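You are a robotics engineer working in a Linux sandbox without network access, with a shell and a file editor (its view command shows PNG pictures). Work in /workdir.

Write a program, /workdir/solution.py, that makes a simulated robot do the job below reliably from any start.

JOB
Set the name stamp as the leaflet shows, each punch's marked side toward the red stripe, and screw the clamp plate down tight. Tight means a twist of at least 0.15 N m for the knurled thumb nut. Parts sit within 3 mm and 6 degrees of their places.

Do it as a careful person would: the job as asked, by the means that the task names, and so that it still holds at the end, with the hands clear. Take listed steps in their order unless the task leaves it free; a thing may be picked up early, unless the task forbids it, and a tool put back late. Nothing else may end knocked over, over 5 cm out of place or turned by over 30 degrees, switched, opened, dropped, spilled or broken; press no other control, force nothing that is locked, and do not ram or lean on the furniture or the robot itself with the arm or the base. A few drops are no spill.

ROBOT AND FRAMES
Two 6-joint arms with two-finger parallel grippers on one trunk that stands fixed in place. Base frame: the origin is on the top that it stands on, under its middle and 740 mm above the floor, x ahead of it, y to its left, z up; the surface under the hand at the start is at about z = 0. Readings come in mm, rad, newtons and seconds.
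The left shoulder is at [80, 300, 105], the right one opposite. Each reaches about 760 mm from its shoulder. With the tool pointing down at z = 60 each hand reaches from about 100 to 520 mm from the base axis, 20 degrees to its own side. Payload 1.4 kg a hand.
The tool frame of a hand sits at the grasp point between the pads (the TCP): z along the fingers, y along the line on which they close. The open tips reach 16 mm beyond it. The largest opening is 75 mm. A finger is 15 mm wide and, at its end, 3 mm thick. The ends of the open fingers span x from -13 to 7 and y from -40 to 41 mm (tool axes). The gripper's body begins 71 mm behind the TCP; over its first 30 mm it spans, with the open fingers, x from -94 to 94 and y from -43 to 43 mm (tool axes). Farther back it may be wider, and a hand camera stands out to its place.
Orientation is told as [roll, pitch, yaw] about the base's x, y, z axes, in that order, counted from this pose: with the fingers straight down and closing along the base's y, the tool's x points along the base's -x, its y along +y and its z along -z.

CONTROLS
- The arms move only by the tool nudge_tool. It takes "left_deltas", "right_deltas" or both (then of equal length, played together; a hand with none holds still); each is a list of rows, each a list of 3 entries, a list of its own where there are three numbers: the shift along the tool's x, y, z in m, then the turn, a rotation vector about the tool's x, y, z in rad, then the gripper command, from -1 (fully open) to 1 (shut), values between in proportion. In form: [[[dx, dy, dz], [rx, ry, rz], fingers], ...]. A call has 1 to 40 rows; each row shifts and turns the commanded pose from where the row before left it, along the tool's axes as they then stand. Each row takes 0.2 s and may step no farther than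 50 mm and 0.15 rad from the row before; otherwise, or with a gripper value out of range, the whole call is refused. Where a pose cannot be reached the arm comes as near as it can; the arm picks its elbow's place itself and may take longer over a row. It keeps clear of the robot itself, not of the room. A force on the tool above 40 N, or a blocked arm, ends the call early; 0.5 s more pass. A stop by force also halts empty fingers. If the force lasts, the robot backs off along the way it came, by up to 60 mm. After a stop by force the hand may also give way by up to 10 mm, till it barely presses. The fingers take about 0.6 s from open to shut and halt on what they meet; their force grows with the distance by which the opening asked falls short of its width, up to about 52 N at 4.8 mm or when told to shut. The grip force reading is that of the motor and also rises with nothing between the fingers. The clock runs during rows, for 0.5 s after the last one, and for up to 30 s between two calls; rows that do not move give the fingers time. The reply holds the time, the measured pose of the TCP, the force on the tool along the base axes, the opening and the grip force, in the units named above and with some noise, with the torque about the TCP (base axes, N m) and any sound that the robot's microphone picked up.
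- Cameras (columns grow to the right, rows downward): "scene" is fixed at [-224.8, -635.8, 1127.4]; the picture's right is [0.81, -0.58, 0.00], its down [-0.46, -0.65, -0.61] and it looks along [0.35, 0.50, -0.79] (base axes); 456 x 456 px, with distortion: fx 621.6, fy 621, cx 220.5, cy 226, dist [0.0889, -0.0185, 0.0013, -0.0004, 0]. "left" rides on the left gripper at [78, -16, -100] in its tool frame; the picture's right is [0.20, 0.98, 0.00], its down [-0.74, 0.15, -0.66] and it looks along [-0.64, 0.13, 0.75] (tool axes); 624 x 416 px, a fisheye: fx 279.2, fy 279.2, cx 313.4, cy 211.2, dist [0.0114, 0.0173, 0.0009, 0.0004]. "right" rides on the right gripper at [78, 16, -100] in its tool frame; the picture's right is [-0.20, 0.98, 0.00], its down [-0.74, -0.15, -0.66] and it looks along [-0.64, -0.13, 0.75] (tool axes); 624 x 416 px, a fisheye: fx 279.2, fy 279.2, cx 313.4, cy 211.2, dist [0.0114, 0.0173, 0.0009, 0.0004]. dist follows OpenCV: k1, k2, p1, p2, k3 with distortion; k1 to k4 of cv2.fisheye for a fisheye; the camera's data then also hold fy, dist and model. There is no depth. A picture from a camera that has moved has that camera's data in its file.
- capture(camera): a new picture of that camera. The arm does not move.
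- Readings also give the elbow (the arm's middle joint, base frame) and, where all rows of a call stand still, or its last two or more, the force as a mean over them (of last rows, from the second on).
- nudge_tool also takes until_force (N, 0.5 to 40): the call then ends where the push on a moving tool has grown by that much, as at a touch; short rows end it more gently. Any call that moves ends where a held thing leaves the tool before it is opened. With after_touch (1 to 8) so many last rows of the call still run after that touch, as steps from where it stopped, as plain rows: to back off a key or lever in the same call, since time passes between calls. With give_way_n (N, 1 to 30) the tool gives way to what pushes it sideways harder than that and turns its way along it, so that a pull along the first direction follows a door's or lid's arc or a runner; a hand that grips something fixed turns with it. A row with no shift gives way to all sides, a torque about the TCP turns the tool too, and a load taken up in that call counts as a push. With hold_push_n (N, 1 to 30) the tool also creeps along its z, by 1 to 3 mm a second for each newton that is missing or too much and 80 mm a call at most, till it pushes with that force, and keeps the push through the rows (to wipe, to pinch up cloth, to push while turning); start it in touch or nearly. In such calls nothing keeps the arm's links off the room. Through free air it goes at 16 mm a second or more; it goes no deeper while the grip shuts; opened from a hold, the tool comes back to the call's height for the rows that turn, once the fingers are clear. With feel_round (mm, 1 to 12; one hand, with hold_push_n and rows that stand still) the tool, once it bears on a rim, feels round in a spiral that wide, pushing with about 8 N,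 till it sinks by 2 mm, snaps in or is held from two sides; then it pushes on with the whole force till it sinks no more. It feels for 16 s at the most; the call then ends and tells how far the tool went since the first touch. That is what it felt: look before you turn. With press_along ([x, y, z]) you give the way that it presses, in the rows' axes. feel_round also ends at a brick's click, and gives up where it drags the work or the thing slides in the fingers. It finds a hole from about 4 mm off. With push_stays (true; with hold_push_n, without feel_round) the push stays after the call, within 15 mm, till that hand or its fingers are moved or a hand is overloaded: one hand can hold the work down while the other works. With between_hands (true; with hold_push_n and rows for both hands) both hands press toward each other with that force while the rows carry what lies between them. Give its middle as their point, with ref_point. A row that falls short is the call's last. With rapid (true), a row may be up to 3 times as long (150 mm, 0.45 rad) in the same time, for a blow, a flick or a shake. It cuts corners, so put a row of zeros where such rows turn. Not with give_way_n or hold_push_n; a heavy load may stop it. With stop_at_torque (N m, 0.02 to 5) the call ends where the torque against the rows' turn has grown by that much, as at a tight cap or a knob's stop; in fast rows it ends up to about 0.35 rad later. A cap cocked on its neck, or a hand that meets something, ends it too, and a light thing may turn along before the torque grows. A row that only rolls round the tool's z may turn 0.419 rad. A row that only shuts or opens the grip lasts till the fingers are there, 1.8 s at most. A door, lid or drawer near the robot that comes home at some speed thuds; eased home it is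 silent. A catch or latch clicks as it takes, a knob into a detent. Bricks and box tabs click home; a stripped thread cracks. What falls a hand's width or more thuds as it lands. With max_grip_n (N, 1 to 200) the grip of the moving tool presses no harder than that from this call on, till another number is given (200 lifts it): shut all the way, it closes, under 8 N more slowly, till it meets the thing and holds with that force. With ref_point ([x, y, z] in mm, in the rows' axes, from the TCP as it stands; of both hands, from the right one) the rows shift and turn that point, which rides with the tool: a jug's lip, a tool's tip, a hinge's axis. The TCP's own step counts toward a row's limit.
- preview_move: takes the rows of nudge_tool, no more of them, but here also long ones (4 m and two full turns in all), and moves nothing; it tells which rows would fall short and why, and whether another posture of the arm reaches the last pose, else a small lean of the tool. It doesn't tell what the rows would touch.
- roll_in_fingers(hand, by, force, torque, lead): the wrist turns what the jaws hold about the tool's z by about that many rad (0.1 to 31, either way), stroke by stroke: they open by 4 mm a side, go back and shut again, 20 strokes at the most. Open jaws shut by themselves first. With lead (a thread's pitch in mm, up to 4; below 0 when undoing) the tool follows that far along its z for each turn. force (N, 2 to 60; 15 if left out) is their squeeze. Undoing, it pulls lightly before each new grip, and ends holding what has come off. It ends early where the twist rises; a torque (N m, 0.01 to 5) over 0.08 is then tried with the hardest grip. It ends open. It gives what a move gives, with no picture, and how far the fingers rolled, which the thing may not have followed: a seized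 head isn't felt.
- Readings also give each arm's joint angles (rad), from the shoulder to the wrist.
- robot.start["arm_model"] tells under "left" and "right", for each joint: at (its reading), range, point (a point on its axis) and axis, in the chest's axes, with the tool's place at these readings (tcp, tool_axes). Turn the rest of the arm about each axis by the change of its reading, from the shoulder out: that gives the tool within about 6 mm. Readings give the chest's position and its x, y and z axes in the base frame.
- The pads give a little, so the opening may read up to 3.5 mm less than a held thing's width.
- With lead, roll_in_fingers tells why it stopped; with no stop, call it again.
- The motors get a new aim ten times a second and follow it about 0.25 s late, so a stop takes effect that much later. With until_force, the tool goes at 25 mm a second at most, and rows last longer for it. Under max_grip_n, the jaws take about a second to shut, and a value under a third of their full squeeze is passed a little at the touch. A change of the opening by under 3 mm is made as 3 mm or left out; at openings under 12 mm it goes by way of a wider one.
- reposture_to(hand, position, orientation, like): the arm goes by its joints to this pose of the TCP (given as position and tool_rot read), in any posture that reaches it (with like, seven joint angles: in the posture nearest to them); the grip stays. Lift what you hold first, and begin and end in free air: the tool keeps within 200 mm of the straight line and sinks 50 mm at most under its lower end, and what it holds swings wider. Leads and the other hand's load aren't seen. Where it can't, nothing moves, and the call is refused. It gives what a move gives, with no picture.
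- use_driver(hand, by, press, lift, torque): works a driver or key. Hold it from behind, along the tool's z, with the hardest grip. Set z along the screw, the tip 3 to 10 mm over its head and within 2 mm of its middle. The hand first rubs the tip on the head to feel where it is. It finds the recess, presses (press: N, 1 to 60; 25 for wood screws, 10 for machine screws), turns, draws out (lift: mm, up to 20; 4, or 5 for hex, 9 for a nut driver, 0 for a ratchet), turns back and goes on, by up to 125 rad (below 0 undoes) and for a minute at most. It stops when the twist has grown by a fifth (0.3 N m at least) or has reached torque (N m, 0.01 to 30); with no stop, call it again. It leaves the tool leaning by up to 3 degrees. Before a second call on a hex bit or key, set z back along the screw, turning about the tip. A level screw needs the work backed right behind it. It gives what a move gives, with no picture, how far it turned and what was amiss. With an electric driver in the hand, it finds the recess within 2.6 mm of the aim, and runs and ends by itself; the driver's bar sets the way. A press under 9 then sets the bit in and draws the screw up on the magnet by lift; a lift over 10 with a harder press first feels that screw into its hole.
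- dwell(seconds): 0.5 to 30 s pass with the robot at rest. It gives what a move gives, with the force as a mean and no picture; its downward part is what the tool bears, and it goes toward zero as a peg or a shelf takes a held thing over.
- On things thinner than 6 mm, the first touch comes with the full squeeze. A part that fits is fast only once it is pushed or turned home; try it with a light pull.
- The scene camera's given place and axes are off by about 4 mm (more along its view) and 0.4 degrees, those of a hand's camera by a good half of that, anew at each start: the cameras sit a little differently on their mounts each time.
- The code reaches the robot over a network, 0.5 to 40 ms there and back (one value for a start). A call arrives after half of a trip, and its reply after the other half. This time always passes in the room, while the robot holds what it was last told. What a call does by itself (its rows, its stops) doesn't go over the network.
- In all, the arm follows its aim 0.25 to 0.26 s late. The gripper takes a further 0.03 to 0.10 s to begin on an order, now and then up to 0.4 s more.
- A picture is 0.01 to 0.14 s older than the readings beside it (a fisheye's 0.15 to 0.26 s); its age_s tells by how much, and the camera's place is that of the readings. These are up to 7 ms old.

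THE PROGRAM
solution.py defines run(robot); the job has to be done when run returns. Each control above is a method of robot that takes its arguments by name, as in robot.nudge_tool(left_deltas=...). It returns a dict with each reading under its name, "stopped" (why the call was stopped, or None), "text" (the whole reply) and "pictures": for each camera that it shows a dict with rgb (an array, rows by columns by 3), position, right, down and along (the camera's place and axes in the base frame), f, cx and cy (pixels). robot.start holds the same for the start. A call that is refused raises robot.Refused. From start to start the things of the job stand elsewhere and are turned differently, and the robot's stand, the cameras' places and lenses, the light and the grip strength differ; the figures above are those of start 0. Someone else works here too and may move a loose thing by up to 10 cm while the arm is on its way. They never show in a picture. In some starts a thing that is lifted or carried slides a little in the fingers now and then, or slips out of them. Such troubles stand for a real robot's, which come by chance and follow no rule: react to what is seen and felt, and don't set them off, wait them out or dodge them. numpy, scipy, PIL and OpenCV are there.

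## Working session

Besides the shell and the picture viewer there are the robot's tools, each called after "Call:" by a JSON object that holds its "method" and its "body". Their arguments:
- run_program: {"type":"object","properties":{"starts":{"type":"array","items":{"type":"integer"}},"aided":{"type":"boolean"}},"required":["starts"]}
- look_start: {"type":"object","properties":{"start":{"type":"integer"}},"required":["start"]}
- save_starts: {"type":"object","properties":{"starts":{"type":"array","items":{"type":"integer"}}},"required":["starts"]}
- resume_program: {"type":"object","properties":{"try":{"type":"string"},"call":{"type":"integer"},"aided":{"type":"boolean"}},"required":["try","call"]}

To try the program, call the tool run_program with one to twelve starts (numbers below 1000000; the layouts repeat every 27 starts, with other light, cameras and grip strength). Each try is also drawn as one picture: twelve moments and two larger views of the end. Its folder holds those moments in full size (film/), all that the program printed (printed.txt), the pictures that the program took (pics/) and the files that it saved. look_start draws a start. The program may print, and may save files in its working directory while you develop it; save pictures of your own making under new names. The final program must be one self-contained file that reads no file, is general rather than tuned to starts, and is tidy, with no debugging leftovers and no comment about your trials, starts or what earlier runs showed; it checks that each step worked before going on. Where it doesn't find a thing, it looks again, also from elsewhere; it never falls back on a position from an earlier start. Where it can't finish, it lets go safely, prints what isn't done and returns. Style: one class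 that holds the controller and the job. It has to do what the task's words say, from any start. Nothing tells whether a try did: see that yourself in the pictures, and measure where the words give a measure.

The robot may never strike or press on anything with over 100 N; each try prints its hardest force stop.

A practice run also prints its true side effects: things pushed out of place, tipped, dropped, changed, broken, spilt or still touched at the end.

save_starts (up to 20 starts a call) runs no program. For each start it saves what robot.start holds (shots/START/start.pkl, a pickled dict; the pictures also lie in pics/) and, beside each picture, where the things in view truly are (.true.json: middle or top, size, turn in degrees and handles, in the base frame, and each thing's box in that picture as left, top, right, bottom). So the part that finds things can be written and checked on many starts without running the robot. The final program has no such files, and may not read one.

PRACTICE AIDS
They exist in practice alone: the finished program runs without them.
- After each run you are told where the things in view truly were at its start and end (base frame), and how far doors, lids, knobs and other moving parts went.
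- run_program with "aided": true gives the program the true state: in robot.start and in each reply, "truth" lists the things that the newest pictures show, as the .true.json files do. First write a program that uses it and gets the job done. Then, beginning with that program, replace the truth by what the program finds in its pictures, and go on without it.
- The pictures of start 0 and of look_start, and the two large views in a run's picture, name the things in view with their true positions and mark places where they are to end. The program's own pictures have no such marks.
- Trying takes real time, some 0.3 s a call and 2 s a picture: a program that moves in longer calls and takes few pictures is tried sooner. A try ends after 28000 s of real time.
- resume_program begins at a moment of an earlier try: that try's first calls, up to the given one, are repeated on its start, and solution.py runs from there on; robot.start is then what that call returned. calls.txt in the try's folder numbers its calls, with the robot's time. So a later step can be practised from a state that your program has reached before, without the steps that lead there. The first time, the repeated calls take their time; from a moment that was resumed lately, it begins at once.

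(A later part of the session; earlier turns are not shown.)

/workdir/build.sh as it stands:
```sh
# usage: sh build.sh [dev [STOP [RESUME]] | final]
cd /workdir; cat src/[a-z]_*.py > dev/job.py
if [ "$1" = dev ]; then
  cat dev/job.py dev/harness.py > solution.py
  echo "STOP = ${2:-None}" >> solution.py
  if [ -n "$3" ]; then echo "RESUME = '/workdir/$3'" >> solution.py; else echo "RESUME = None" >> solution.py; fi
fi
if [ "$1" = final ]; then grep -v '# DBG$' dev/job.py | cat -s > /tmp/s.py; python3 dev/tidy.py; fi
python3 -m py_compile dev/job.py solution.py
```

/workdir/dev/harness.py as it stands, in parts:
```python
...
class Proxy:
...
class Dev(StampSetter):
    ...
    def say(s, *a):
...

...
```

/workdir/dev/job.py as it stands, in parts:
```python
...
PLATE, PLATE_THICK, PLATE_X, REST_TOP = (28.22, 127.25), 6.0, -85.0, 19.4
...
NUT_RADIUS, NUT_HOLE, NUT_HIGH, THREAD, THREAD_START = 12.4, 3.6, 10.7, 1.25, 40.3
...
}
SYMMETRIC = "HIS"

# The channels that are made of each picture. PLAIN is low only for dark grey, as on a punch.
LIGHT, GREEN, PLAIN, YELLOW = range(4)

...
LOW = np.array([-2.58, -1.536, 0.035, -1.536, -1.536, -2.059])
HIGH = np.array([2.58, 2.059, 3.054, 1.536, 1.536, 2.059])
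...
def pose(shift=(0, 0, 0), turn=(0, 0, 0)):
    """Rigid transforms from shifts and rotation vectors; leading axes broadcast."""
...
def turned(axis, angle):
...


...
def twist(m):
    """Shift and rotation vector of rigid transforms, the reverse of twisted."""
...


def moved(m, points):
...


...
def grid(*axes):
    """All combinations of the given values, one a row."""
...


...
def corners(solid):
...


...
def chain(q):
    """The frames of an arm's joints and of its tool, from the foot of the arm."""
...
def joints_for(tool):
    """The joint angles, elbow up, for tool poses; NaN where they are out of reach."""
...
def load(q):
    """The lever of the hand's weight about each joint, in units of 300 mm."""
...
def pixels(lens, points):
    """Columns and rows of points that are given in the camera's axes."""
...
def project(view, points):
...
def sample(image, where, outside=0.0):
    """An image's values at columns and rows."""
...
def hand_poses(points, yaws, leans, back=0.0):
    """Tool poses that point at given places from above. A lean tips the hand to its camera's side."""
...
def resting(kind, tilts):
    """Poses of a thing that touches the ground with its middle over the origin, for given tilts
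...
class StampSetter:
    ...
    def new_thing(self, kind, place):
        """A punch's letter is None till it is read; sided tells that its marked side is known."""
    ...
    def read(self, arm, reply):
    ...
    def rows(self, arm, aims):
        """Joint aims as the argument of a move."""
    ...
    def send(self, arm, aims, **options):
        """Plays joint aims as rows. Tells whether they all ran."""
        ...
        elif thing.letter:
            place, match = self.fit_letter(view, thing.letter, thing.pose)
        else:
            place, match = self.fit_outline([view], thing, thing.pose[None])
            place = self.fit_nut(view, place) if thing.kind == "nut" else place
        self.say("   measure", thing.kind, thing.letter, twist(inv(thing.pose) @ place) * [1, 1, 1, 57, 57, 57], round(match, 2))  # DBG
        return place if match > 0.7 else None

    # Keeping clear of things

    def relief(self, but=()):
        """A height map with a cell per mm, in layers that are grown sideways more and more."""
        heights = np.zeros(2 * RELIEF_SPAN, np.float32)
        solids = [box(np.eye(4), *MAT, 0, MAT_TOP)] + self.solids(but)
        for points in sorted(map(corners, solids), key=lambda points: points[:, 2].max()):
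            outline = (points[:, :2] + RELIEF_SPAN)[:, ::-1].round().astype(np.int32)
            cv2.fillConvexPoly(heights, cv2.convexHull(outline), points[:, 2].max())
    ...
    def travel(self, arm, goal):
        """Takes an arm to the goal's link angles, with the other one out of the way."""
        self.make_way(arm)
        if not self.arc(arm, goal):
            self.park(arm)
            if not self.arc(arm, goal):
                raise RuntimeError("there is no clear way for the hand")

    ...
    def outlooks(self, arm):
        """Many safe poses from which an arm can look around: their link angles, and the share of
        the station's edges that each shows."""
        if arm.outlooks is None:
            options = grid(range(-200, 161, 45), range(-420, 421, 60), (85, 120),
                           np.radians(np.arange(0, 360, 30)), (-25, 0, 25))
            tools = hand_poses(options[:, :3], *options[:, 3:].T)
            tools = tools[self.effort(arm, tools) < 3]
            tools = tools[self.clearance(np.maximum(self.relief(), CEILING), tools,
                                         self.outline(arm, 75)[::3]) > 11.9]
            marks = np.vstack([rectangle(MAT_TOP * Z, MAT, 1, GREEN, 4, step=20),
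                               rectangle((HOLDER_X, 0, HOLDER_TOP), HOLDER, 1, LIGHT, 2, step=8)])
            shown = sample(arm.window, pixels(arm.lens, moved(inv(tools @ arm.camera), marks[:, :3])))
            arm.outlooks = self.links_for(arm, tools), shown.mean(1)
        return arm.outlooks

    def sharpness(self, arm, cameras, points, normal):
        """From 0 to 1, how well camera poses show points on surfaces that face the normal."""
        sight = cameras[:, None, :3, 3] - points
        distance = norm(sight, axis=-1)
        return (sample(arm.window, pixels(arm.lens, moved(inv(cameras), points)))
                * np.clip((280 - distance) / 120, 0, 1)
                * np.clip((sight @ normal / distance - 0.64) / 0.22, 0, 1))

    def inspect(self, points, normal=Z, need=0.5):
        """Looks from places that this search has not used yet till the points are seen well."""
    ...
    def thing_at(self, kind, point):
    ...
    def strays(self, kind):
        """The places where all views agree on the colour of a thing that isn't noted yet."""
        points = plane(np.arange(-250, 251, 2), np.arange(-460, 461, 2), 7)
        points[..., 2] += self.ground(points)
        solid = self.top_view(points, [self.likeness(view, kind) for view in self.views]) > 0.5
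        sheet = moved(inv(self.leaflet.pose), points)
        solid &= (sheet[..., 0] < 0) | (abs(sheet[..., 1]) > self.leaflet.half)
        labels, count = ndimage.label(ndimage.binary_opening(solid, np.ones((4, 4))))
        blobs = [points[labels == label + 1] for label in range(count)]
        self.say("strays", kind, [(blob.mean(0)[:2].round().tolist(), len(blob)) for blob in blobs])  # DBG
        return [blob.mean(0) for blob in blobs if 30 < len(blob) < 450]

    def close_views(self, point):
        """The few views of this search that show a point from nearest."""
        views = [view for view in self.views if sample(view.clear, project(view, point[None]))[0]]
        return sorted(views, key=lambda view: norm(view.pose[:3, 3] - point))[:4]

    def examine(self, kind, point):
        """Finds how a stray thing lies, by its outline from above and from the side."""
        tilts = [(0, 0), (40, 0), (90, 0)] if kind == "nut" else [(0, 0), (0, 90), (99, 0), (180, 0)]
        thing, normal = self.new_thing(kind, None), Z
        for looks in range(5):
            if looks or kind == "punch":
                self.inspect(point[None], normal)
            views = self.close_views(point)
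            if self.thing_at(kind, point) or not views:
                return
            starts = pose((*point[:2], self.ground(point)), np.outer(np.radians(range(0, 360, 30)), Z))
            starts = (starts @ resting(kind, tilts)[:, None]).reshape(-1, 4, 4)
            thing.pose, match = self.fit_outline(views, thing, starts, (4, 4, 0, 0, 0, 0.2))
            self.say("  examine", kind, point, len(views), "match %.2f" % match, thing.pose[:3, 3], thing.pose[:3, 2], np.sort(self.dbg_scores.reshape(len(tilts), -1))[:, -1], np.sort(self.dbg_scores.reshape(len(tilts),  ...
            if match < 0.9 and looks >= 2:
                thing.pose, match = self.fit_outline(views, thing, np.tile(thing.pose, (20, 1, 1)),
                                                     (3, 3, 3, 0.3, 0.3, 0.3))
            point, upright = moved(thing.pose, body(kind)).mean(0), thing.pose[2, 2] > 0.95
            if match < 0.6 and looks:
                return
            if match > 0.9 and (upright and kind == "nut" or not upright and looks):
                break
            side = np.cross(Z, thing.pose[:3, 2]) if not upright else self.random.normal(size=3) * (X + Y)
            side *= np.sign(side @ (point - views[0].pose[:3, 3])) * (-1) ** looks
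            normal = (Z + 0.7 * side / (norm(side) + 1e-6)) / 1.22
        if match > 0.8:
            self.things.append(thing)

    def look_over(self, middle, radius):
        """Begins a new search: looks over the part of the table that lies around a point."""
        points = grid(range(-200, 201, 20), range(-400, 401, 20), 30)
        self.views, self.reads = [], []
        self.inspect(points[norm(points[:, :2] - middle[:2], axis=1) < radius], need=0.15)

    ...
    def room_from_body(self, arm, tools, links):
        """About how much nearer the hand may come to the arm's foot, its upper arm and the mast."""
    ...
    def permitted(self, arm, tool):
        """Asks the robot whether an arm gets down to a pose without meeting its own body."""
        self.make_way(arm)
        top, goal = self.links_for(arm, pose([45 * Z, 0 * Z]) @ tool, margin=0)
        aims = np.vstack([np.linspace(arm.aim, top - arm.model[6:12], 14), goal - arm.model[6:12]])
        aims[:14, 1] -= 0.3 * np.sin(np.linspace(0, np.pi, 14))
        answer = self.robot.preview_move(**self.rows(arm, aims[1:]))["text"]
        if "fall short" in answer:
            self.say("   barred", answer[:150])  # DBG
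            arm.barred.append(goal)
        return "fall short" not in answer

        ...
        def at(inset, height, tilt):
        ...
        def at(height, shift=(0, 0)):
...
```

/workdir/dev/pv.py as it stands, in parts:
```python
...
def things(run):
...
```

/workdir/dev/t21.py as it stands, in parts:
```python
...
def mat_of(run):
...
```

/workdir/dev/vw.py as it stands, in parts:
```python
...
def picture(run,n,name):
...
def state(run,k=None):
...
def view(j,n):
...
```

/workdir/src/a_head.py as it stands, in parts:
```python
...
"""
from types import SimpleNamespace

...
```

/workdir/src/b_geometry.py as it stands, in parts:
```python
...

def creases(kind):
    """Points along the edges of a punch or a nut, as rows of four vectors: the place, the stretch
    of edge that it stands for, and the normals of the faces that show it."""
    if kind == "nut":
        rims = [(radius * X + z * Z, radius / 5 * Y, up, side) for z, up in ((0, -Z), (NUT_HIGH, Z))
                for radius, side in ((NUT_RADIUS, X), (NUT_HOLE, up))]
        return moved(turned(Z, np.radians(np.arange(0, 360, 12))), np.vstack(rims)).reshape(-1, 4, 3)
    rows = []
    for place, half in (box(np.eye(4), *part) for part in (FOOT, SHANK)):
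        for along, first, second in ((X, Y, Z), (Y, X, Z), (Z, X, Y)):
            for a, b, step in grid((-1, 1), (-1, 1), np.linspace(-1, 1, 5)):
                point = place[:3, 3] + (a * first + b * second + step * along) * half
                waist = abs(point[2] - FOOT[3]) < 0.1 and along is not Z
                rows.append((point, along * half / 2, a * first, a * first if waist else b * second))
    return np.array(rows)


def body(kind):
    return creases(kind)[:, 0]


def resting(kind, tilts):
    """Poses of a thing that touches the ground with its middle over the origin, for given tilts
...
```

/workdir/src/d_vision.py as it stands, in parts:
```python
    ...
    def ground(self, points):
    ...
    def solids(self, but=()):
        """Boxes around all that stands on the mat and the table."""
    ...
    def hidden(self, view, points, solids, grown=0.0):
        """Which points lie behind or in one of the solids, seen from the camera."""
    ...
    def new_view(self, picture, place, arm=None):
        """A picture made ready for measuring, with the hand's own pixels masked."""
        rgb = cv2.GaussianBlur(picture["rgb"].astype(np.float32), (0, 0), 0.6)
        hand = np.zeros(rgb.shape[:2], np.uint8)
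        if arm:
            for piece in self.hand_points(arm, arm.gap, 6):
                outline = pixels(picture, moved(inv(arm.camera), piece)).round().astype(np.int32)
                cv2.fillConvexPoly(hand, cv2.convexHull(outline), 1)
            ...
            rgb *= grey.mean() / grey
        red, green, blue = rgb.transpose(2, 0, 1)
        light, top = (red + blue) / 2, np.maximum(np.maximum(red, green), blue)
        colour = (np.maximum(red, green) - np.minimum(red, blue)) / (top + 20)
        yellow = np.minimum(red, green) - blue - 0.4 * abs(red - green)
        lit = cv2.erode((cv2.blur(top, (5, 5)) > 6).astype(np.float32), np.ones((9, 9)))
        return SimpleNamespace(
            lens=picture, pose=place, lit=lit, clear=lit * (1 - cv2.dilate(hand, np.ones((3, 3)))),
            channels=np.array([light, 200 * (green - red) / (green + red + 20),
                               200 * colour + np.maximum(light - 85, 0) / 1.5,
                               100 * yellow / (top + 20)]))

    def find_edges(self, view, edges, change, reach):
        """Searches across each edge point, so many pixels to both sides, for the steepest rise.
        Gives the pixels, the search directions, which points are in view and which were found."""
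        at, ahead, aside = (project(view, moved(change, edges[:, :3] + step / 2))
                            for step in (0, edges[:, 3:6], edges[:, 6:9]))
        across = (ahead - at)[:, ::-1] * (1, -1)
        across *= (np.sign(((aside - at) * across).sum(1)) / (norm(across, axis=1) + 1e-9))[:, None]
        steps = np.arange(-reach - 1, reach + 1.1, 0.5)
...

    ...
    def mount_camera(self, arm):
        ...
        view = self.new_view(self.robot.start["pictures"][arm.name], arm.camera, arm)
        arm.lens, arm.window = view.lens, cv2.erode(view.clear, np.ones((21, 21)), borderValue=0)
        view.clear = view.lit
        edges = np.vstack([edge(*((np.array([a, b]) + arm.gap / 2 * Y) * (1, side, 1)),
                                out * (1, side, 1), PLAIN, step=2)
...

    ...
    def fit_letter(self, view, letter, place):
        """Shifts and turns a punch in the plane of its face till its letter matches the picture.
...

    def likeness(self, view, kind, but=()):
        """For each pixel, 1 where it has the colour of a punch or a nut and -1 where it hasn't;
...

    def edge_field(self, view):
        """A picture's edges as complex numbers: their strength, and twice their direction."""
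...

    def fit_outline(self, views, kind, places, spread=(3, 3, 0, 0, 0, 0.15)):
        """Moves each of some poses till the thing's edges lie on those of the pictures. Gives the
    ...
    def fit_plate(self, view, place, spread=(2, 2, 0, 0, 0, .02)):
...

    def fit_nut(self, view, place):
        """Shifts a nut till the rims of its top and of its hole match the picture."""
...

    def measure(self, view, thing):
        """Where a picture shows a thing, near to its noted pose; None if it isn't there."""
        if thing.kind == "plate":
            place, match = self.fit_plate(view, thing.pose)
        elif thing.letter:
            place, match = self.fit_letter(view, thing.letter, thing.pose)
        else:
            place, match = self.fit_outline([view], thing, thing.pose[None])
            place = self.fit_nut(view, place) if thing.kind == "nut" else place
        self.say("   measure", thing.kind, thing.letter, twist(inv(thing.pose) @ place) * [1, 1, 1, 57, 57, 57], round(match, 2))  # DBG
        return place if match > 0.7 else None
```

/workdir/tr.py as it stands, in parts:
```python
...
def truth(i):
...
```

```bash
cd /workdir && python3 - <<'E'
p='/workdir/src/b_geometry.py'; s=open(p).read()
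s=s.replace('np.linspace(-1, 1, 5)):\n                point','(-0.7, -0.25, 0.25, 0.7)):\n                point').replace('along * half / 2, a * first','0.3 * along * half, a * first').replace('radius / 5 * Y','radius / 10 * Y')
s=s.replace('''def body(kind):
    return creases(kind)[:, 0]
''','''def body(kind):
    """Points along the edges of a punch or a nut, the corners included."""
    places, stretches = creases(kind)[:, :2].swapaxes(0, 1)
    return np.vstack([places - stretches, places + stretches])
''')
s=s.replace('def creases(kind)','@cache\ndef creases(kind)')
open(p,'w').write(s)
p='/workdir/src/a_head.py'; s=open(p).read()
s=s.replace('from types import','from functools import cache\nfrom types import')
open(p,'w').write(s)
E
sh build.sh; python3 --version; python3 dev/t22.py 017_start14 punch 2 5;  python3 dev/t22.py 017_start14 punch 1 7 | cut -c1-100; python3 dev/t22.py 017_start14 nut 1 15 2>/dev/null| cut -c1-100
```

```text
Python 3.13.15
[39, 61] [-190.  191.    8.] 100 | 0.47 other 0.24 [-0.03  1.37 -0.02] tilt 99 165 free 0.51 2 0.9s
[178, 285] [-190.  191.    8.] 100 | 0.49 other 0.36 [-0.06  0.17 -0.02] tilt 99 168 free 0.52 0 0.8s
[72, 117] [-194. -105.    8.] 100 | 0.53 other 0.26 [-0.05 -0.29 -0.02] tilt 99 176 free 0.54 2 0.7s
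[117, 189] [-193. -179.    8.] 90 | 0.43 other 0.28 [-0.4   0.54 -0.5 ] tilt 90 163 free 0.44 2 0.7s
[261, 296] [-193. -179.    8.] 90 | 0.54 other 0.35 [-0.07  0.01 -0.5 ] tilt 90 161 free 0.56 1 0.7s
[409, 421] [-193. -179.    8.] 90 | 0.43 other 0.29 [-1.2   0.08 -0.5 ] tilt 90 161 free 0.55 2 0.7s
[549, 720] [-193. -179.    8.] 90 | 0.42 other 0.29 [-0.73 -0.14 -0.5 ] tilt 90 163 free 0.47 4 0.7s
[135, 251] [  35. -201.   17.] 100 | 0.51 other 0.32 [ 0.06 -0.55  0.18] tilt 99 -88 free 0.55 3 0.9s
[346, 442] [  35. -201.   17.] 100 | 0.56 other 0.34 [ 0.2  -0.76  0.18] tilt 99 -88 free 0.56 2 0.8s
[571, 582] [  35. -201.   17.] 100 | 0.51 other 0.29 [ 0.44 -0.53  0.18] tilt 99 -88 free 0.53 2 0.8s
[315, 325] [ 30. 218.  17.] 90 | 0.50 other 0.26 [ 0.07 -0.15 -0.3 ] tilt 90 78 free 0.51 2 0.9s
[367, 432] [ 30. 218.  17.] 90 | 0.46 other 0.24 [ 0.03  0.23 -0.3 ] tilt 90 78 free 0.47 2 0.9s
[506, 732] [ 30. 218.  17.] 90 | 0.41 other 0.28 [ 0.21 -0.3  -0.3 ] tilt 90 78 free 0.42 2 0.9s
[68] [-193. -179.    8.] 90 | 0.57 other 0.33 [-0.52 -0.42 -0.5 ] tilt 90 162 free 0.59 0 0.4s
[296] [-193. -179.    8.] 90 | 0.53 other 0.49 [-1.68  0.93 -0.5 ] tilt 90 162 free 0.57 5 0.4s
[363] [-193. -179.    8.] 90 | 0.34 other 0.31 [-0.41  2.11 -0.02] tilt 99 163 free 0.40 15 0.4s
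[423] [-193. -179.    8.] 90 | 0.67 other 0.38 [ 0.28  0.18 -0.5 ] tilt 90 162 free 0.67 0 0.4s
[467] [-193. -179.    8.] 90 | 0.59 other 0.39 [ 0.2  0.4 -0.5] tilt 90 160 free 0.60 3 0.4s
[108] [-190.  191.    8.] 100 | 0.55 other 0.40 [ 0.22  1.24 -0.02] tilt 99 165 free 0.58 6 0.4s
[178] [-190.  191.    8.] 100 | 0.59 other 0.43 [-0.29  0.1  -0.02] tilt 99 167 free 0.60 0 0.4s
[279] [-190.  191.    8.] 100 | 0.54 other 0.39 [-0.66  0.87 -0.02] tilt 99 168 free 0.57 1 0.4s
[703] [-190.  191.    8.] 100 | 0.48 other 0.42 [-0.23  0.33 -0.02] tilt 99 167 free 0.48 2 0.4s
[319] [ 30. 218.  17.] 90 | 0.55 other 0.36 [-0.    0.29 -0.3 ] tilt 90 78 free 0.56 2 0.4s
[438] [ 30. 218.  17.] 90 | 0.42 other 0.27 [ 0.01  0.14 -0.3 ] tilt 90 77 free 0.44 1 0.4s
[542] [ 30. 218.  17.] 90 | 0.57 other 0.45 [ 0.33  0.78 -0.3 ] tilt 90 78 free 0.57 0 0.4s
[637] [ 30. 218.  17.] 90 | 0.51 other 0.28 [ 0.28  0.14 -0.3 ] tilt 90 78 free 0.58 1 0.3s
[734] [ 30. 218.  17.] 90 | 0.49 other 0.37 [ 0.02  0.7  -0.3 ] tilt 90 77 free 0.51 3 0.3s
[574] [  35. -201.   17.] 100 | 0.50 other 0.33 [ 0.22 -0.71  0.18] tilt 99 -89 free 0.55 5 0.3s
[652] [  35. -201.   17.] 100 | 0.52 other 0.51 [-0.57 -5.71  7.8 ] tilt 0 0 free 0.52 1 0.3s
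[664] [ 134. -200.   14.] 0 | 0.80 other 0.00 [0.05 0.17 0.55] tilt 0 0 free 0.81 3 0.4s
```

```bash
cd /workdir && cat > dev/t24.py <<'E'
import sys; sys.path[:0]=['/workdir/dev']
from vw import *
from t21 import mat_of
def wb(v):
    rgb=cv2.GaussianBlur(v.lens['rgb'].astype(np.float32),(0,0),.6); hand=(v.lit>0)&(v.clear==0)
    g=np.median(rgb[ndimage.binary_erosion(hand,iterations=8)],axis=0)+5; return rgb*g.mean()/g
for run in ['017_start14','017_start1','016_start0','016_start2','016_start5']:
    j=state(run,1); M=mat_of(run); D={}
    for n in list(j.rec)[3:60:2]:
        v=view(j,n); rgb=wb(v)
        def add(k,P,but=()):
            P=np.atleast_2d(P).astype(float); at=project(v,P); ok=(sample(v.clear,at)>.99)&(norm(P-v.pose[:3,3],axis=1)<260)&((v.pose[2,3]-P[:,2])>.5*norm(P-v.pose[:3,3],axis=1))
            if k in('mat','wood'): ok&=~j.hidden(v,P+Z,j.solids(),4)
            D.setdefault(k,[]).append(np.stack([sample(rgb[...,c],at[ok]) for c in range(3)],-1))
        add('mat',grid(range(-150,150,10),range(-360,360,10),9.2)); add('wood',grid(range(-215,-170,5),range(-180,180,10),0))
        for t in v.truth or []:
            c=moved(M,[t['centre']])[0]
            if 'nut' in t['name']: add('nut',c+moved(turned(Z,np.arange(12)*.52),[(8,0,5.5)])[:,0])
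            if 'punch' in t['name'] and t['tilt']>50: add('lying',c+grid(range(-4,5,2),range(-4,5,2),6.5))
    for k,a in D.items():
        a=np.vstack(a)
        if len(a)<5: continue
        r,g,b=a.T; q=[2,20,50,80,98]
        print(run,k,'b-g',np.percentile(200*(b-g)/(b+g+20),q).round(),'g-r',np.percentile(200*(g-r)/(r+g+20),q).round(),'g',np.percentile(g,q).round())
E
python3 dev/t24.py
```

```text
017_start14 mat b-g [-18. -15. -13. -11.  -8.] g-r [17. 21. 23. 25. 29.] g [ 51.  69.  91. 105. 116.]
017_start14 wood b-g [-19. -17. -15. -12.  11.] g-r [-15. -13. -12. -10.   5.] g [ 44.  71.  86. 112. 138.]
017_start14 lying b-g [ 3. 10. 12. 14. 17.] g-r [ 1.  4.  6.  7. 10.] g [ 38.  53.  71.  97. 156.]
017_start14 nut b-g [-37. -35. -33. -32. -28.] g-r [-10.  -9.  -8.  -6.  -4.] g [ 83. 119. 140. 157. 192.]
017_start1 mat b-g [-17. -14. -12. -10.  -8.] g-r [16. 21. 23. 24. 27.] g [44. 64. 77. 86. 98.]
017_start1 wood b-g [-18. -16. -15. -13. -11.] g-r [-16. -15. -13. -12. -11.] g [ 66.  92. 106. 114. 125.]
017_start1 nut b-g [-33. -32. -30. -22.   4.] g-r [-8. -7. -6. -2.  2.] g [ 96. 115. 121. 232. 252.]Traceback (most recent call last):
  File "/workdir/dev/t24.py", line 8, in <module>
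    j=state(run,1); M=mat_of(run); D={}
  File "/workdir/dev/vw.py", line 18, in state
    fs=sorted(glob.glob(f'/workdir/runs/{run}/ck_*')); f=fs[-1 if k is None else k]
                                                         ~~^^^^^^^^^^^^^^^^^^^^^^^^
IndexError: list index out of range
```

```bash
cd /workdir && python3 - <<'E'
import sys; sys.path[:0]=['/workdir/dev','/workdir']
from tr import truth
from job import *
for i in range(27):
    T=truth(i); p=[x for x in T if 'plate' in x['name']][0]
    M=inv(pose((*p['centre'][:2],0),np.radians(p['yaw']+90)*Z)@pose((-PLATE_X,0,0)))
    o=[]
    for t in T:
        c=moved(M,[t['centre']])[0]
        if t['tilt']>1 or ('plate' not in t['name'] and c[2]<(24 if 'punch' in t['name'] else 13)): o.append('%s t%d m(%.0f,%.0f,%.0f) b(%.0f,%.0f)'%(t['name'].split()[-1][0],t['tilt'],*c,*t['centre'][:2]))
    print(i,len(T),'yaw %.0f'%(p['yaw']+90),p['centre'][:2],'; '.join(o))
E
```

```text
0 16 yaw 0 [260.0, 0.0] p t0 m(-185,103,16) b(160,103); p t0 m(-180,-53,16) b(165,-53)
1 16 yaw 0 [210.0, 100.0] p t0 m(-177,95,16) b(118,195)
2 16 yaw 0 [260.0, 50.0] p t100 m(-187,143,8) b(158,193)
3 16 yaw 0 [260.0, -50.0] p t0 m(-175,13,16) b(170,-37); p t100 m(191,-270,8) b(536,-320); p t0 m(-174,180,16) b(171,130)
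4 16 yaw 0 [260.0, 50.0] p t100 m(198,280,8) b(543,330); p t90 m(-181,-36,8) b(164,14)
5 16 yaw 0 [260.0, 50.0] 
6 16 yaw 0 [260.0, 50.0] p t90 m(-194,-253,8) b(151,-203); p t100 m(-199,-83,8) b(146,-33); p t90 m(-66,406,8) b(279,456); p t0 m(-177,-11,16) b(168,39)
7 16 yaw 0 [210.0, 0.0] p t0 m(-174,113,16) b(121,113)
8 16 yaw 0 [260.0, 150.0] p t90 m(183,74,8) b(528,224); p t0 m(-172,-291,16) b(173,-141)
9 16 yaw 0 [210.0, 0.0] p t90 m(-193,-155,8) b(102,-155)
10 16 yaw 0 [260.0, 100.0] p t0 m(-186,197,16) b(159,297); p t90 m(-193,-5,8) b(152,95)
11 16 yaw 0 [260.0, 50.0] p t100 m(-200,-265,8) b(145,-215)
12 16 yaw 0 [210.0, 50.0] p t0 m(-180,-26,16) b(115,24)
13 16 yaw 0 [210.0, 0.0] p t0 m(-182,40,16) b(113,40); p t90 m(-190,-30,8) b(105,-30)
14 16 yaw 0 [210.0, 0.0] p t90 m(-193,-179,8) b(102,-179); p t90 m(-202,130,8) b(93,130); p t100 m(-190,191,8) b(105,191); p t100 m(-194,-105,8) b(101,-105)
15 16 yaw 0 [260.0, 50.0] p t90 m(-183,-329,8) b(162,-279)
16 16 yaw 0 [260.0, 50.0] p t0 m(-175,249,16) b(170,299); p t0 m(-172,49,16) b(173,99); p t0 m(-178,11,16) b(167,61)
17 16 yaw 0 [210.0, -50.0] n t40 m(164,147,12) b(459,97)
18 16 yaw 0 [210.0, 0.0] p t0 m(-182,15,16) b(113,15); n t42 m(164,20,12) b(459,20)
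19 16 yaw 0 [210.0, -100.0] p t0 m(-182,-65,16) b(113,-165); p t100 m(-190,37,8) b(105,-63)
20 16 yaw 0 [260.0, 50.0] p t0 m(-180,218,16) b(165,268); p t90 m(-190,24,8) b(155,74); p t0 m(-184,90,16) b(161,140); p t90 m(-201,-255,8) b(144,-205)
21 16 yaw 0 [260.0, -50.0] 
22 16 yaw 0 [260.0, 150.0] p t90 m(-197,317,8) b(148,467); p t0 m(-170,-219,16) b(175,-69)
23 16 yaw 0 [260.0, -50.0] p t0 m(-183,-1,16) b(162,-51)
24 16 yaw 0 [260.0, -50.0] p t0 m(-176,115,16) b(169,65); p t0 m(-175,-158,16) b(170,-208)
25 16 yaw 0 [260.0, 50.0] p t90 m(176,55,8) b(521,105); p t100 m(-193,-178,8) b(152,-128)
26 16 yaw 0 [210.0, 0.0] p t0 m(-181,-48,16) b(114,-48); p t100 m(-92,-401,8) b(203,-401)
```

```bash
cd /workdir && python3 - <<'E'
p='/workdir/src/a_head.py'; s=open(p).read()
s=s.replace('''# The channels that are made of each picture. PLAIN is low only for dark grey, as on a punch.
LIGHT, GREEN, PLAIN, YELLOW = range(4)''','''# The channels that are made of each picture. PLAIN is low only for dark grey, as on the fingers.
LIGHT, GREEN, BLUE, PLAIN = range(4)''')
open(p,'w').write(s)
p='/workdir/src/d_vision.py'; s=open(p).read()
a=s.index('        light, top = (red'); b=s.index('    def find_edges(')
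s=s[:a]+'''        light, top = (red + blue) / 2, np.maximum(np.maximum(red, green), blue)
        colour = (np.maximum(red, green) - np.minimum(red, blue)) / (top + 20)
        lit = cv2.erode((cv2.blur(top, (5, 5)) > 6).astype(np.float32), np.ones((9, 9)))
        clear = lit * (1 - cv2.dilate(hand, np.ones((3, 3))))
        return SimpleNamespace(
            lens=picture, pose=place, lit=lit, clear=clear,
            margin=ndimage.distance_transform_edt(np.pad(clear, 1))[1:-1, 1:-1],
            channels=np.array([light, 200 * (green - red) / (green + red + 20),
                               200 * (blue - green) / (blue + green + 20),
                               200 * colour + np.maximum(light - 85, 0) / 1.5]))

    def framed(self, view, cameras, points):
        """Whether things at the points lie wholly in a view like this one, from camera poses."""
        local = moved(inv(cameras), points)
        return sample(view.margin, pixels(view.lens, local)) * norm(local, axis=-1) > 17 * view.lens["f"]

'''+s[b:]
s=s.replace('''        arm.lens, arm.window = view.lens, cv2.erode(view.clear, np.ones((21, 21)), borderValue=0)
        view.clear = view.lit
''','''        arm.window, view.clear = view, view.lit
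''')
a=s.index('    def likeness('); b=s.index('    def edge_field(')
s=s[:a]+'''    def likeness(self, view, kind):
        """For each pixel, 1 where it has the colour of a punch's or a nut's top and -1 where it
        hasn't; 0 where the hand or something known may be seen."""
        known = np.zeros(view.clear.shape, np.uint8)
        for place, half in self.solids():
            long = np.eye(3)[half.argmax()]
            cuts = np.linspace(-half.max(), half.max(), int(half.max() / 25) + 2)
            for a, b in zip(cuts, cuts[1:]):
                piece = place @ pose((a + b) / 2 * long), half * (1 - long) + (b - a) / 2 * long + 1.5
                outline = project(view, corners(piece))
                if np.ptp(outline, axis=0).max() < 400:
                    cv2.fillConvexPoly(known, cv2.convexHull(outline.round().astype(np.int32)), 1)
        shown = view.clear * (1 - known)
        blue = view.channels[BLUE] - np.percentile(view.channels[BLUE][view.clear > 0], 30)
        like = blue - 18 if kind == "punch" else np.maximum(-8 - blue, view.channels[LIGHT] - 200)
        like = np.where(shown > 0, np.clip(like / 3, -1, 1), -1).astype(np.float32)
        return shown * cv2.morphologyEx(like, cv2.MORPH_CLOSE, np.ones((9, 9)))

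'''+s[b:]
a=s.index('    def fit_nut('); b=s.index('    # Keeping clear') if '    # Keeping clear' in s else len(s)
s=s[:a]+'''    def measure(self, view, thing):
        """Where a picture shows a thing, near to its noted pose; None if it isn't there."""
        if thing.kind == "plate":
            place, match = self.fit_plate(view, thing.pose)
        elif thing.letter:
            starts = pose(grid((-3, 0, 3), (-3, 0, 3), 0)) @ thing.pose
            place, match = max((self.fit_letter(view, thing.letter, start) for start in starts),
                               key=lambda fit: fit[1])
        else:
            places, matches = self.fit_outline([view], thing.kind, np.tile(thing.pose, (16, 1, 1)))
            place, match = places[0], 0.7 * matches[0] / OUTLINE_MATCH[thing.kind]
        self.say("   measure", thing.kind, thing.letter, twist(inv(thing.pose) @ place) * [1, 1, 1, 57, 57, 57], round(match, 2))  # DBG
        return place if match > 0.7 else None
'''
open(p,'w').write(s)
p='/workdir/src/a_head.py'; s=open(p).read()
s=s.replace('''SYMMETRIC = "HIS"
''','''SYMMETRIC = "HIS"
# How well the edges of a thing have to match those of a picture.
OUTLINE_MATCH = {"punch": 0.33, "nut": 0.48}
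''')
open(p,'w').write(s)
p='/workdir/src/f_search.py'; s=open(p).read()
s=s.replace('''            shown = sample(arm.window, pixels(arm.lens, moved(inv(tools @ arm.camera), marks[:, :3])))
''','''            shown = self.framed(arm.window, tools @ arm.camera, marks[:, :3])
''')
s=s.replace('''        return (sample(arm.window, pixels(arm.lens, moved(inv(cameras), points)))
                * np.clip((280''','''        return (self.framed(arm.window, cameras, points) * np.clip((280''')
s=s.replace('''np.arange(-460, 461, 2), 7)
        points[..., 2] += self.ground(points)''','''np.arange(-460, 461, 2), 0)
        points[..., 2] = self.ground(points) + (15 if kind == "punch" else NUT_HIGH)''')
s=s.replace('''if sample(view.clear, project(view, point[None]))[0]]
        return sorted(views, key=lambda view: norm(view.pose[:3, 3] - point))[:4]''','''if self.framed(view, view.pose, point[None])[0]]
        return sorted(views, key=lambda view: norm(view.pose[:3, 3] - point))[:3]''')
a=s.index('    def examine('); b=s.index('    def look_over(')
s=s[:a]+'''    def examine(self, kind, point):
        """Finds how a stray thing lies, by its edges as seen from several sides."""
        tilts = [(0, 0), (40, 0), (90, 0)] if kind == "nut" else [(0, 0), (0, 90), (99, 0), (180, 0)]
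        grounds = np.unique(self.ground(point + grid((-12, 12), (-12, 12), 0)))
        turns = turned(Z, np.radians(range(0, 360, 20)))[:, None] @ resting(kind, tilts)
        starts = (pose(grid(*point[:2], grounds))[:, None, None] @ turns).reshape(-1, 4, 4)
        first = self.random.random() * 2 * np.pi
        for looks in range(5):
            if looks:
                self.inspect(point[None], moved(turned(Z, first + 2.2 * looks), [(0.5, 0, 0.87)])[0])
            views = self.close_views(point)
            if self.thing_at(kind, point) or (looks and not views):
                return
            if len(views) < 2 - (looks > 2):
                continue
            places, matches = self.fit_outline(views, kind, starts, (4, 4, 0, 0, 0, 0.15))
            place, match = places[0], matches[0]
            alike = (places[:, :3, 2] @ place[:3, 2] > 0.9) & (abs(places[:, 2, 0] ** 2 - place[2, 0] ** 2) < 0.5)
            rival = np.max(matches[~alike], initial=0) if kind == "punch" else 0
            places, matches = self.fit_outline(views, kind, places, (2, 2, 2, 0.2, 0.2, 0.2))
            self.say("  examine", kind, point, len(views), "match %.2f rival %.2f free %.2f" % (match, rival, matches[0]), place[:3, 3], place[:3, 2], places[0][:3, 3], places[0][:3, 2])  # DBG
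            if matches[0] > match + 0.13:
                place, match = places[0], matches[0]
            if match > OUTLINE_MATCH[kind] + 0.02 * (4 - looks) and match > rival + 0.025 * (4 - looks):
                self.things.append(self.new_thing(kind, place))
                return
            if looks and match < 0.7 * OUTLINE_MATCH[kind]:
                return

'''+s[b:]
open(p,'w').write(s)
E
sh build.sh; cat dev/job.py dev/harness.py > solution.py; cat >> solution.py <<'E'
def run(robot):
    s=Dev(Proxy(robot)); rng=np.random.default_rng(int(abs(robot.start['left_position'][0])*100+abs(robot.start['left_position'][1])*1000))
    for arm in s.arms:
        s.send(arm,np.linspace(arm.aim,np.array([0.35*arm.side,0,1.55,1.35,0,0]),8))
    out=[]
    while len(out)<1100:
        arm=s.arms[rng.integers(2)]
        p=np.array([rng.uniform(70,230),rng.uniform(-330,480)*arm.side,rng.uniform(15,110)])
        tool=hand_poses(p,rng.uniform(0,6.283),rng.uniform(-55,55))
        both=pose([45*Z,0*Z])@tool
        q=joints_for(inv(arm.foot)@both)
        if not ((q>LOW+.05)&(q<HIGH-.05)).all() or q[1,2]<.5: continue
        room=s.room_from_body(arm,both,q)[1]
        if room<-50 or (room>60 and rng.random()<.9): continue
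        aims=np.vstack([np.linspace(arm.aim,q[0],14),q[1]]); aims[:14,1]-=.15*np.sin(np.linspace(0,np.pi,14))
        try: t=robot.preview_move(**s.rows(arm,aims[1:]))['text']
        except robot.Refused as e: t='refused '+str(e)
        out.append((arm.side,q[1],room,t))
    pickle.dump(out,open('probe.pkl','wb'))
E
```

```text
(no output)
```

Call:
{"method": "run_program", "body": {"starts": [0,5,21], "aided": true}}

```text
start 0: the program ran to its end; ended at 42 s after 1102 calls; force stops 0; side effects: none; picture: runs/018_start0/film.png
truly, at the start (base frame, mm): letter punch middle [223.0, -336.0, 25.0], turned -54.0 degrees; letter punch middle [398.0, 201.0, 25.0], turned -53.0 degrees; letter punch middle [160.0, 103.0, 16.0], turned -21.0 degrees; letter punch middle [318.0, 99.0, 25.0], turned 90.0 degrees; letter punch middle [342.0, 156.0, 25.0], turned 174.0 degrees; letter punch middle [493.0, -276.0, 25.0], turned 100.0 degrees; letter punch middle [437.0, 258.0, 25.0], turned -17.0 degrees; letter punch middle [444.0, 96.0, 25.0], turned 41.0 degrees; letter punch middle [236.0, 225.0, 25.0], turned 177.0 degrees; letter punch middle [477.0, -12.0, 25.0], turned -133.0 degrees; letter punch middle [165.0, -53.0, 16.0], turned -60.0 degrees; letter punch middle [442.0, 15.0, 25.0], turned -61.0 degrees; clamp plate middle [260.0, 0.0, 22.0], turned -90.0 degrees; knurled thumb nut middle [488.0, 32.0, 14.0], turned 168.0 degrees; knurled thumb nut middle [467.0, -143.0, 14.0], turned 55.0 degrees; spare punch middle [326.0, -276.0, 25.0], turned -85.0 degrees
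truly, at the end (base frame, mm): letter punch middle [223.0, -336.0, 25.0], turned -54.0 degrees; letter punch middle [398.0, 201.0, 25.0], turned -53.0 degrees; letter punch middle [160.0, 103.0, 16.0], turned -21.0 degrees; letter punch middle [318.0, 99.0, 25.0], turned 90.0 degrees; letter punch middle [170.0, -259.0, 16.0], turned -154.0 degrees; letter punch middle [342.0, 156.0, 25.0], turned 174.0 degrees; letter punch middle [493.0, -276.0, 25.0], turned 100.0 degrees; letter punch middle [437.0, 258.0, 25.0], turned -17.0 degrees; letter punch middle [444.0, 96.0, 25.0], turned 41.0 degrees; letter punch middle [236.0, 225.0, 25.0], turned 177.0 degrees; letter punch middle [477.0, -12.0, 25.0], turned -133.0 degrees; letter punch middle [165.0, -53.0, 16.0], turned -60.0 degrees; letter punch middle [442.0, 15.0, 25.0], turned -61.0 degrees; clamp plate middle [260.0, 0.0, 22.0], turned -90.0 degrees; knurled thumb nut middle [488.0, 32.0, 14.0], turned 168.0 degrees; knurled thumb nut middle [467.0, -143.0, 14.0], turned 55.0 degrees

start 5: the program ran to its end; ended at 32 s after 1102 calls; force stops 0; side effects: none; picture: runs/018_start5/film.png
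truly, at the start (base frame, mm): letter punch middle [273.0, -303.0, 25.0], turned 136.0 degrees; letter punch middle [497.0, 277.0, 25.0], turned -146.0 degrees; letter punch middle [188.0, 40.0, 25.0], turned 15.0 degrees; letter punch middle [432.0, 57.0, 25.0], turned -131.0 degrees; letter punch middle [194.0, -96.0, 25.0], turned 67.0 degrees; letter punch middle [470.0, 42.0, 25.0], turned -44.0 degrees; letter punch middle [419.0, -206.0, 25.0], turned -115.0 degrees; letter punch middle [373.0, 334.0, 25.0], turned 35.0 degrees; letter punch middle [504.0, -157.0, 25.0], turned -28.0 degrees; letter punch middle [237.0, 359.0, 25.0], turned -112.0 degrees; letter punch middle [400.0, 250.0, 25.0], turned -129.0 degrees; letter punch middle [255.0, -179.0, 25.0], turned -39.0 degrees; letter punch middle [478.0, -83.0, 25.0], turned -27.0 degrees; clamp plate middle [260.0, 50.0, 22.0], turned -90.0 degrees; knurled thumb nut middle [479.0, 87.0, 14.0], turned -168.0 degrees; knurled thumb nut middle [465.0, -39.0, 14.0], turned -2.0 degrees
truly, at the end (base frame, mm): letter punch middle [273.0, -303.0, 25.0], turned 136.0 degrees; letter punch middle [497.0, 277.0, 25.0], turned -146.0 degrees; letter punch middle [188.0, 40.0, 25.0], turned 15.0 degrees; letter punch middle [432.0, 57.0, 25.0], turned -131.0 degrees; letter punch middle [194.0, -96.0, 25.0], turned 67.0 degrees; letter punch middle [470.0, 42.0, 25.0], turned -44.0 degrees; letter punch middle [419.0, -206.0, 25.0], turned -115.0 degrees; letter punch middle [373.0, 334.0, 25.0], turned 35.0 degrees; letter punch middle [504.0, -157.0, 25.0], turned -28.0 degrees; letter punch middle [237.0, 359.0, 25.0], turned -112.0 degrees; letter punch middle [400.0, 250.0, 25.0], turned -129.0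 degrees; letter punch middle [255.0, -179.0, 25.0], turned -39.0 degrees; letter punch middle [478.0, -83.0, 25.0], turned -27.0 degrees; clamp plate middle [260.0, 50.0, 22.0], turned -90.0 degrees; knurled thumb nut middle [479.0, 87.0, 14.0], turned -168.0 degrees; knurled thumb nut middle [465.0, -39.0, 14.0], turned -2.0 degrees

start 21: the program ran to its end; ended at 33 s after 1102 calls; force stops 0; side effects: none; picture: runs/018_start21/film.png
truly, at the start (base frame, mm): letter punch middle [233.0, -359.0, 25.0], turned -111.0 degrees; letter punch middle [491.0, 9.0, 25.0], turned -67.0 degrees; letter punch middle [220.0, 296.0, 25.0], turned -122.0 degrees; letter punch middle [407.0, 108.0, 25.0], turned -68.0 degrees; letter punch middle [207.0, -13.0, 25.0], turned 88.0 degrees; letter punch middle [462.0, 54.0, 25.0], turned 178.0 degrees; letter punch middle [439.0, -338.0, 25.0], turned 162.0 degrees; letter punch middle [419.0, 249.0, 25.0], turned -87.0 degrees; letter punch middle [312.0, -172.0, 25.0], turned 112.0 degrees; letter punch middle [270.0, 315.0, 25.0], turned -70.0 degrees; letter punch middle [504.0, 85.0, 25.0], turned -52.0 degrees; letter punch middle [204.0, -261.0, 25.0], turned -34.0 degrees; letter punch middle [440.0, -124.0, 25.0], turned -23.0 degrees; clamp plate middle [260.0, -50.0, 22.0], turned -90.0 degrees; knurled thumb nut middle [467.0, -52.0, 14.0], turned -76.0 degrees; knurled thumb nut middle [476.0, -207.0, 14.0], turned -160.0 degrees
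truly, at the end (base frame, mm): letter punch middle [233.0, -359.0, 25.0], turned -111.0 degrees; letter punch middle [491.0, 9.0, 25.0], turned -67.0 degrees; letter punch middle [220.0, 296.0, 25.0], turned -122.0 degrees; letter punch middle [407.0, 108.0, 25.0], turned -68.0 degrees; letter punch middle [207.0, -13.0, 25.0], turned 88.0 degrees; letter punch middle [462.0, 54.0, 25.0], turned 178.0 degrees; letter punch middle [439.0, -338.0, 25.0], turned 162.0 degrees; letter punch middle [419.0, 249.0, 25.0], turned -87.0 degrees; letter punch middle [312.0, -172.0, 25.0], turned 112.0 degrees; letter punch middle [270.0, 315.0, 25.0], turned -70.0 degrees; letter punch middle [504.0, 85.0, 25.0], turned -52.0 degrees; letter punch middle [204.0, -261.0, 25.0], turned -34.0 degrees; letter punch middle [440.0, -124.0, 25.0], turned -23.0 degrees; clamp plate middle [260.0, -50.0, 22.0], turned -90.0 degrees; knurled thumb nut middle [467.0, -52.0, 14.0], turned -76.0 degrees; knurled thumb nut middle [476.0, -207.0, 14.0], turned -160.0 degrees
```

```bash
cd /workdir; cat > dev/t25.py <<'E'
import sys,re; sys.path[:0]=['/workdir/dev']
from vw import *
import collections
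D=sum((pickle.load(open(f,'rb')) for f in glob.glob('runs/018_*/probe.pkl')),[])
c=collections.Counter(re.sub(r'[\d.]+','#',re.sub(r'row [\d, ]+\(','(',t))[:260] for *_,t in D)
for k,n in c.most_common(8): print(n,repr(k))
for lo in range(-50,100,10):
    d=[t for s,q,r,t in D if lo<=r<lo+10]; print(lo,len(d),'%.2f'%np.mean(['fall short' in t for t in d]),'%.2f'%np.mean(['no clear' in t for t in d]))
E
python3 dev/t25.py
```

```text
1985 'every row is in reach'
224 "left hand would fall short: (row #: the arm would meet the robot's body; short by # mm and # rad; no clear posture reaches the last pose from here)"
208 "right hand would fall short: (row #: the arm would meet the robot's body; short by # mm and # rad; no clear posture reaches the last pose from here)"
143 "left hand would fall short: (row #: the arm would meet the robot's body; short by # mm and # rad; no clear posture reaches the last pose from here; it does with the tool turned by [-#, #, -#] rad about the base axes)"
112 "right hand would fall short: (row #: the arm would meet the robot's body; short by # mm and # rad; no clear posture reaches the last pose from here; it does with the tool turned by [-#, #, -#] rad about the base axes)"
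97 "right hand would fall short: (row #: the arm would meet the robot's body; short by # mm and # rad; no clear posture reaches the last pose from here; it does with the tool turned by [-#, #, #] rad about the base axes)"
87 "left hand would fall short: (row #: the arm would meet the robot's body; short by # mm and # rad; no clear posture reaches the last pose from here; it does with the tool turned by [#, #, #] rad about the base axes)"
83 "right hand would fall short: (row #: the arm would meet the robot's body; short by # mm and # rad; no clear posture reaches the last pose from here; it does with the tool turned by [#, #, #] rad about the base axes)"
-50 91 0.93 0.92
-40 144 0.94 0.94
-30 168 0.90 0.88
-20 199 0.92 0.91
-10 299 0.87 0.83
0 316 0.67 0.63
10 367 0.41 0.39
20 382 0.20 0.18
30 371 0.07 0.06
40 398 0.04 0.03
50 382 0.02 0.02
60 22 0.05 0.05
70 34 0.03 0.03
80 27 0.00 0.00
90 14 0.14 0.14
```

```bash
cd /workdir && cat > dev/t26.py <<'E'
import sys,re; sys.path[:0]=['/workdir/dev']
from vw import *
from scipy.optimize import minimize
from scipy.special import logsumexp
D=sum((pickle.load(open(f,'rb')) for f in glob.glob('runs/018_*/probe.pkl')),[])
D=[d for d in D if 'no clear' in d[3] or 'every' in d[3]]
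side=np.array([d[0] for d in D]); q=np.array([d[1] for d in D]); y=np.array(['no clear' in d[3] for d in D])
F=chain(q); mir=np.c_[np.ones(len(D)),side,np.ones(len(D))]
def seg(p,a,b):
    t=np.clip(((p-a)*(b-a)).sum(-1)/((b-a)**2).sum(-1),0,1); return norm(p-a-t[...,None]*(b-a),axis=-1)
def parts(x):
    S=x[:20].reshape(5,4); P=[(np.einsum('nij,nj->ni',F[-1][:,:3,:3],s[:3]*mir)+F[-1][:,:3,3])*mir for s in S]
    out=[]
    for p,s in zip(P,S):
        out.append(seg(p,np.r_[x[20:22],0],np.r_[x[20:22],x[22]])-s[3]-x[23])
        out.append(seg(p,np.r_[x[24],-300,0],np.r_[x[24],-300,x[25]])-s[3]-x[26])
        out.append(seg(p,np.r_[x[28],-300,0],np.r_[x[28],-300,600])-s[3]-x[29])
        out.append(seg(p,F[1][:,:3,3]*mir,F[2][:,:3,3]*mir)-s[3]-x[27])
    return np.array(out)
x0=np.r_[-30,0,-70,50, 70,-20,-110,35, -44,0,-166,45, 0,0,0,25, -44,0,-240,40, 0,0,80,80, 0,80,70,45,0,45]
def loss(x):
    r=-3*logsumexp(-parts(x)/3,axis=0); p=.005+.99*expit(-r/3)
    return -(y*np.log(p)+~y*np.log(1-p)).sum()+(((x-x0)/40)**2).sum()/2
x=minimize(loss,x0,method='L-BFGS-B',options=dict(maxiter=150)).x
P=parts(x); r=P.min(0); print(x[:20].reshape(5,4).round(),x[20:].round(),loss(x),((r<0)!=y).mean())
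print(np.bincount(P.argmin(0)[y],minlength=20).reshape(5,4))
for lo in range(-15,30,5): m=(r>=lo)&(r<lo+5); print(lo,m.sum(),'%.2f'%y[m].mean())
bad=y&(r>12); print(np.c_[F[-1][bad,:3,3]*mir[bad],q[bad]][:12].round(1))
E
python3 dev/t26.py
```

```text
[[ -37.    1.  -68.   80.]
 [  81.  -20. -124.   24.]
 [ -32.    3. -169.   18.]
 [  -8.  -29.  -13.   35.]
 [ -14.    2. -263.   19.]] [-45.  -2.   0. 116. -80.  34.  59.  38. -71.   8.] 649.2906180228779 0.0711864406779661
[[266 130  11 303]
 [ 80  47  33 240]
 [  0   0   0   0]
 [122  18   0   0]
 [  0   0  10   0]]
-15 149 0.97
-10 143 0.90
-5 159 0.60
0 197 0.37
5 165 0.13
10 200 0.05
15 190 0.06
20 190 0.02
25 193 0.03
[[  98.  -131.8   38.    -1.6    0.2    2.3    1.2   -0.5    0.6]
 [  72.2 -467.4   37.4    1.7    0.7    1.4    0.9    0.5   -1.7]
 [  63.9 -518.4   40.1   -1.5    0.5    1.7    0.1   -0.2   -0.2]
 [ 116.4 -546.9   37.2   -1.3    0.9    0.9    0.9    0.3    0.5]
 [  67.4 -554.3   62.6    1.5    0.7    1.3    0.4    0.2    0.2]
 [  56.6  112.    66.9   -1.3   -0.2    2.3    1.3   -0.1    0.3]
 [  83.9 -150.5   75.1   -1.7    0.     2.3    1.3   -0.5    0.8]
 [  46.3 -458.7   60.8    1.7    0.8    1.2    1.2    0.5   -1.5]
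 [  67.4 -156.2   16.1    1.4   -0.3    2.5    0.9    0.5    1.6]
 [  19.6 -155.7   56.    -0.9   -0.3    2.5    1.1    0.3   -1.2]
 [  24.4 -480.2   56.5   -1.7    0.6    1.4    0.8   -0.6   -1. ]
 [  69.2 -389.    18.     1.6    0.8    1.2    1.3    0.4   -1. ]]
```

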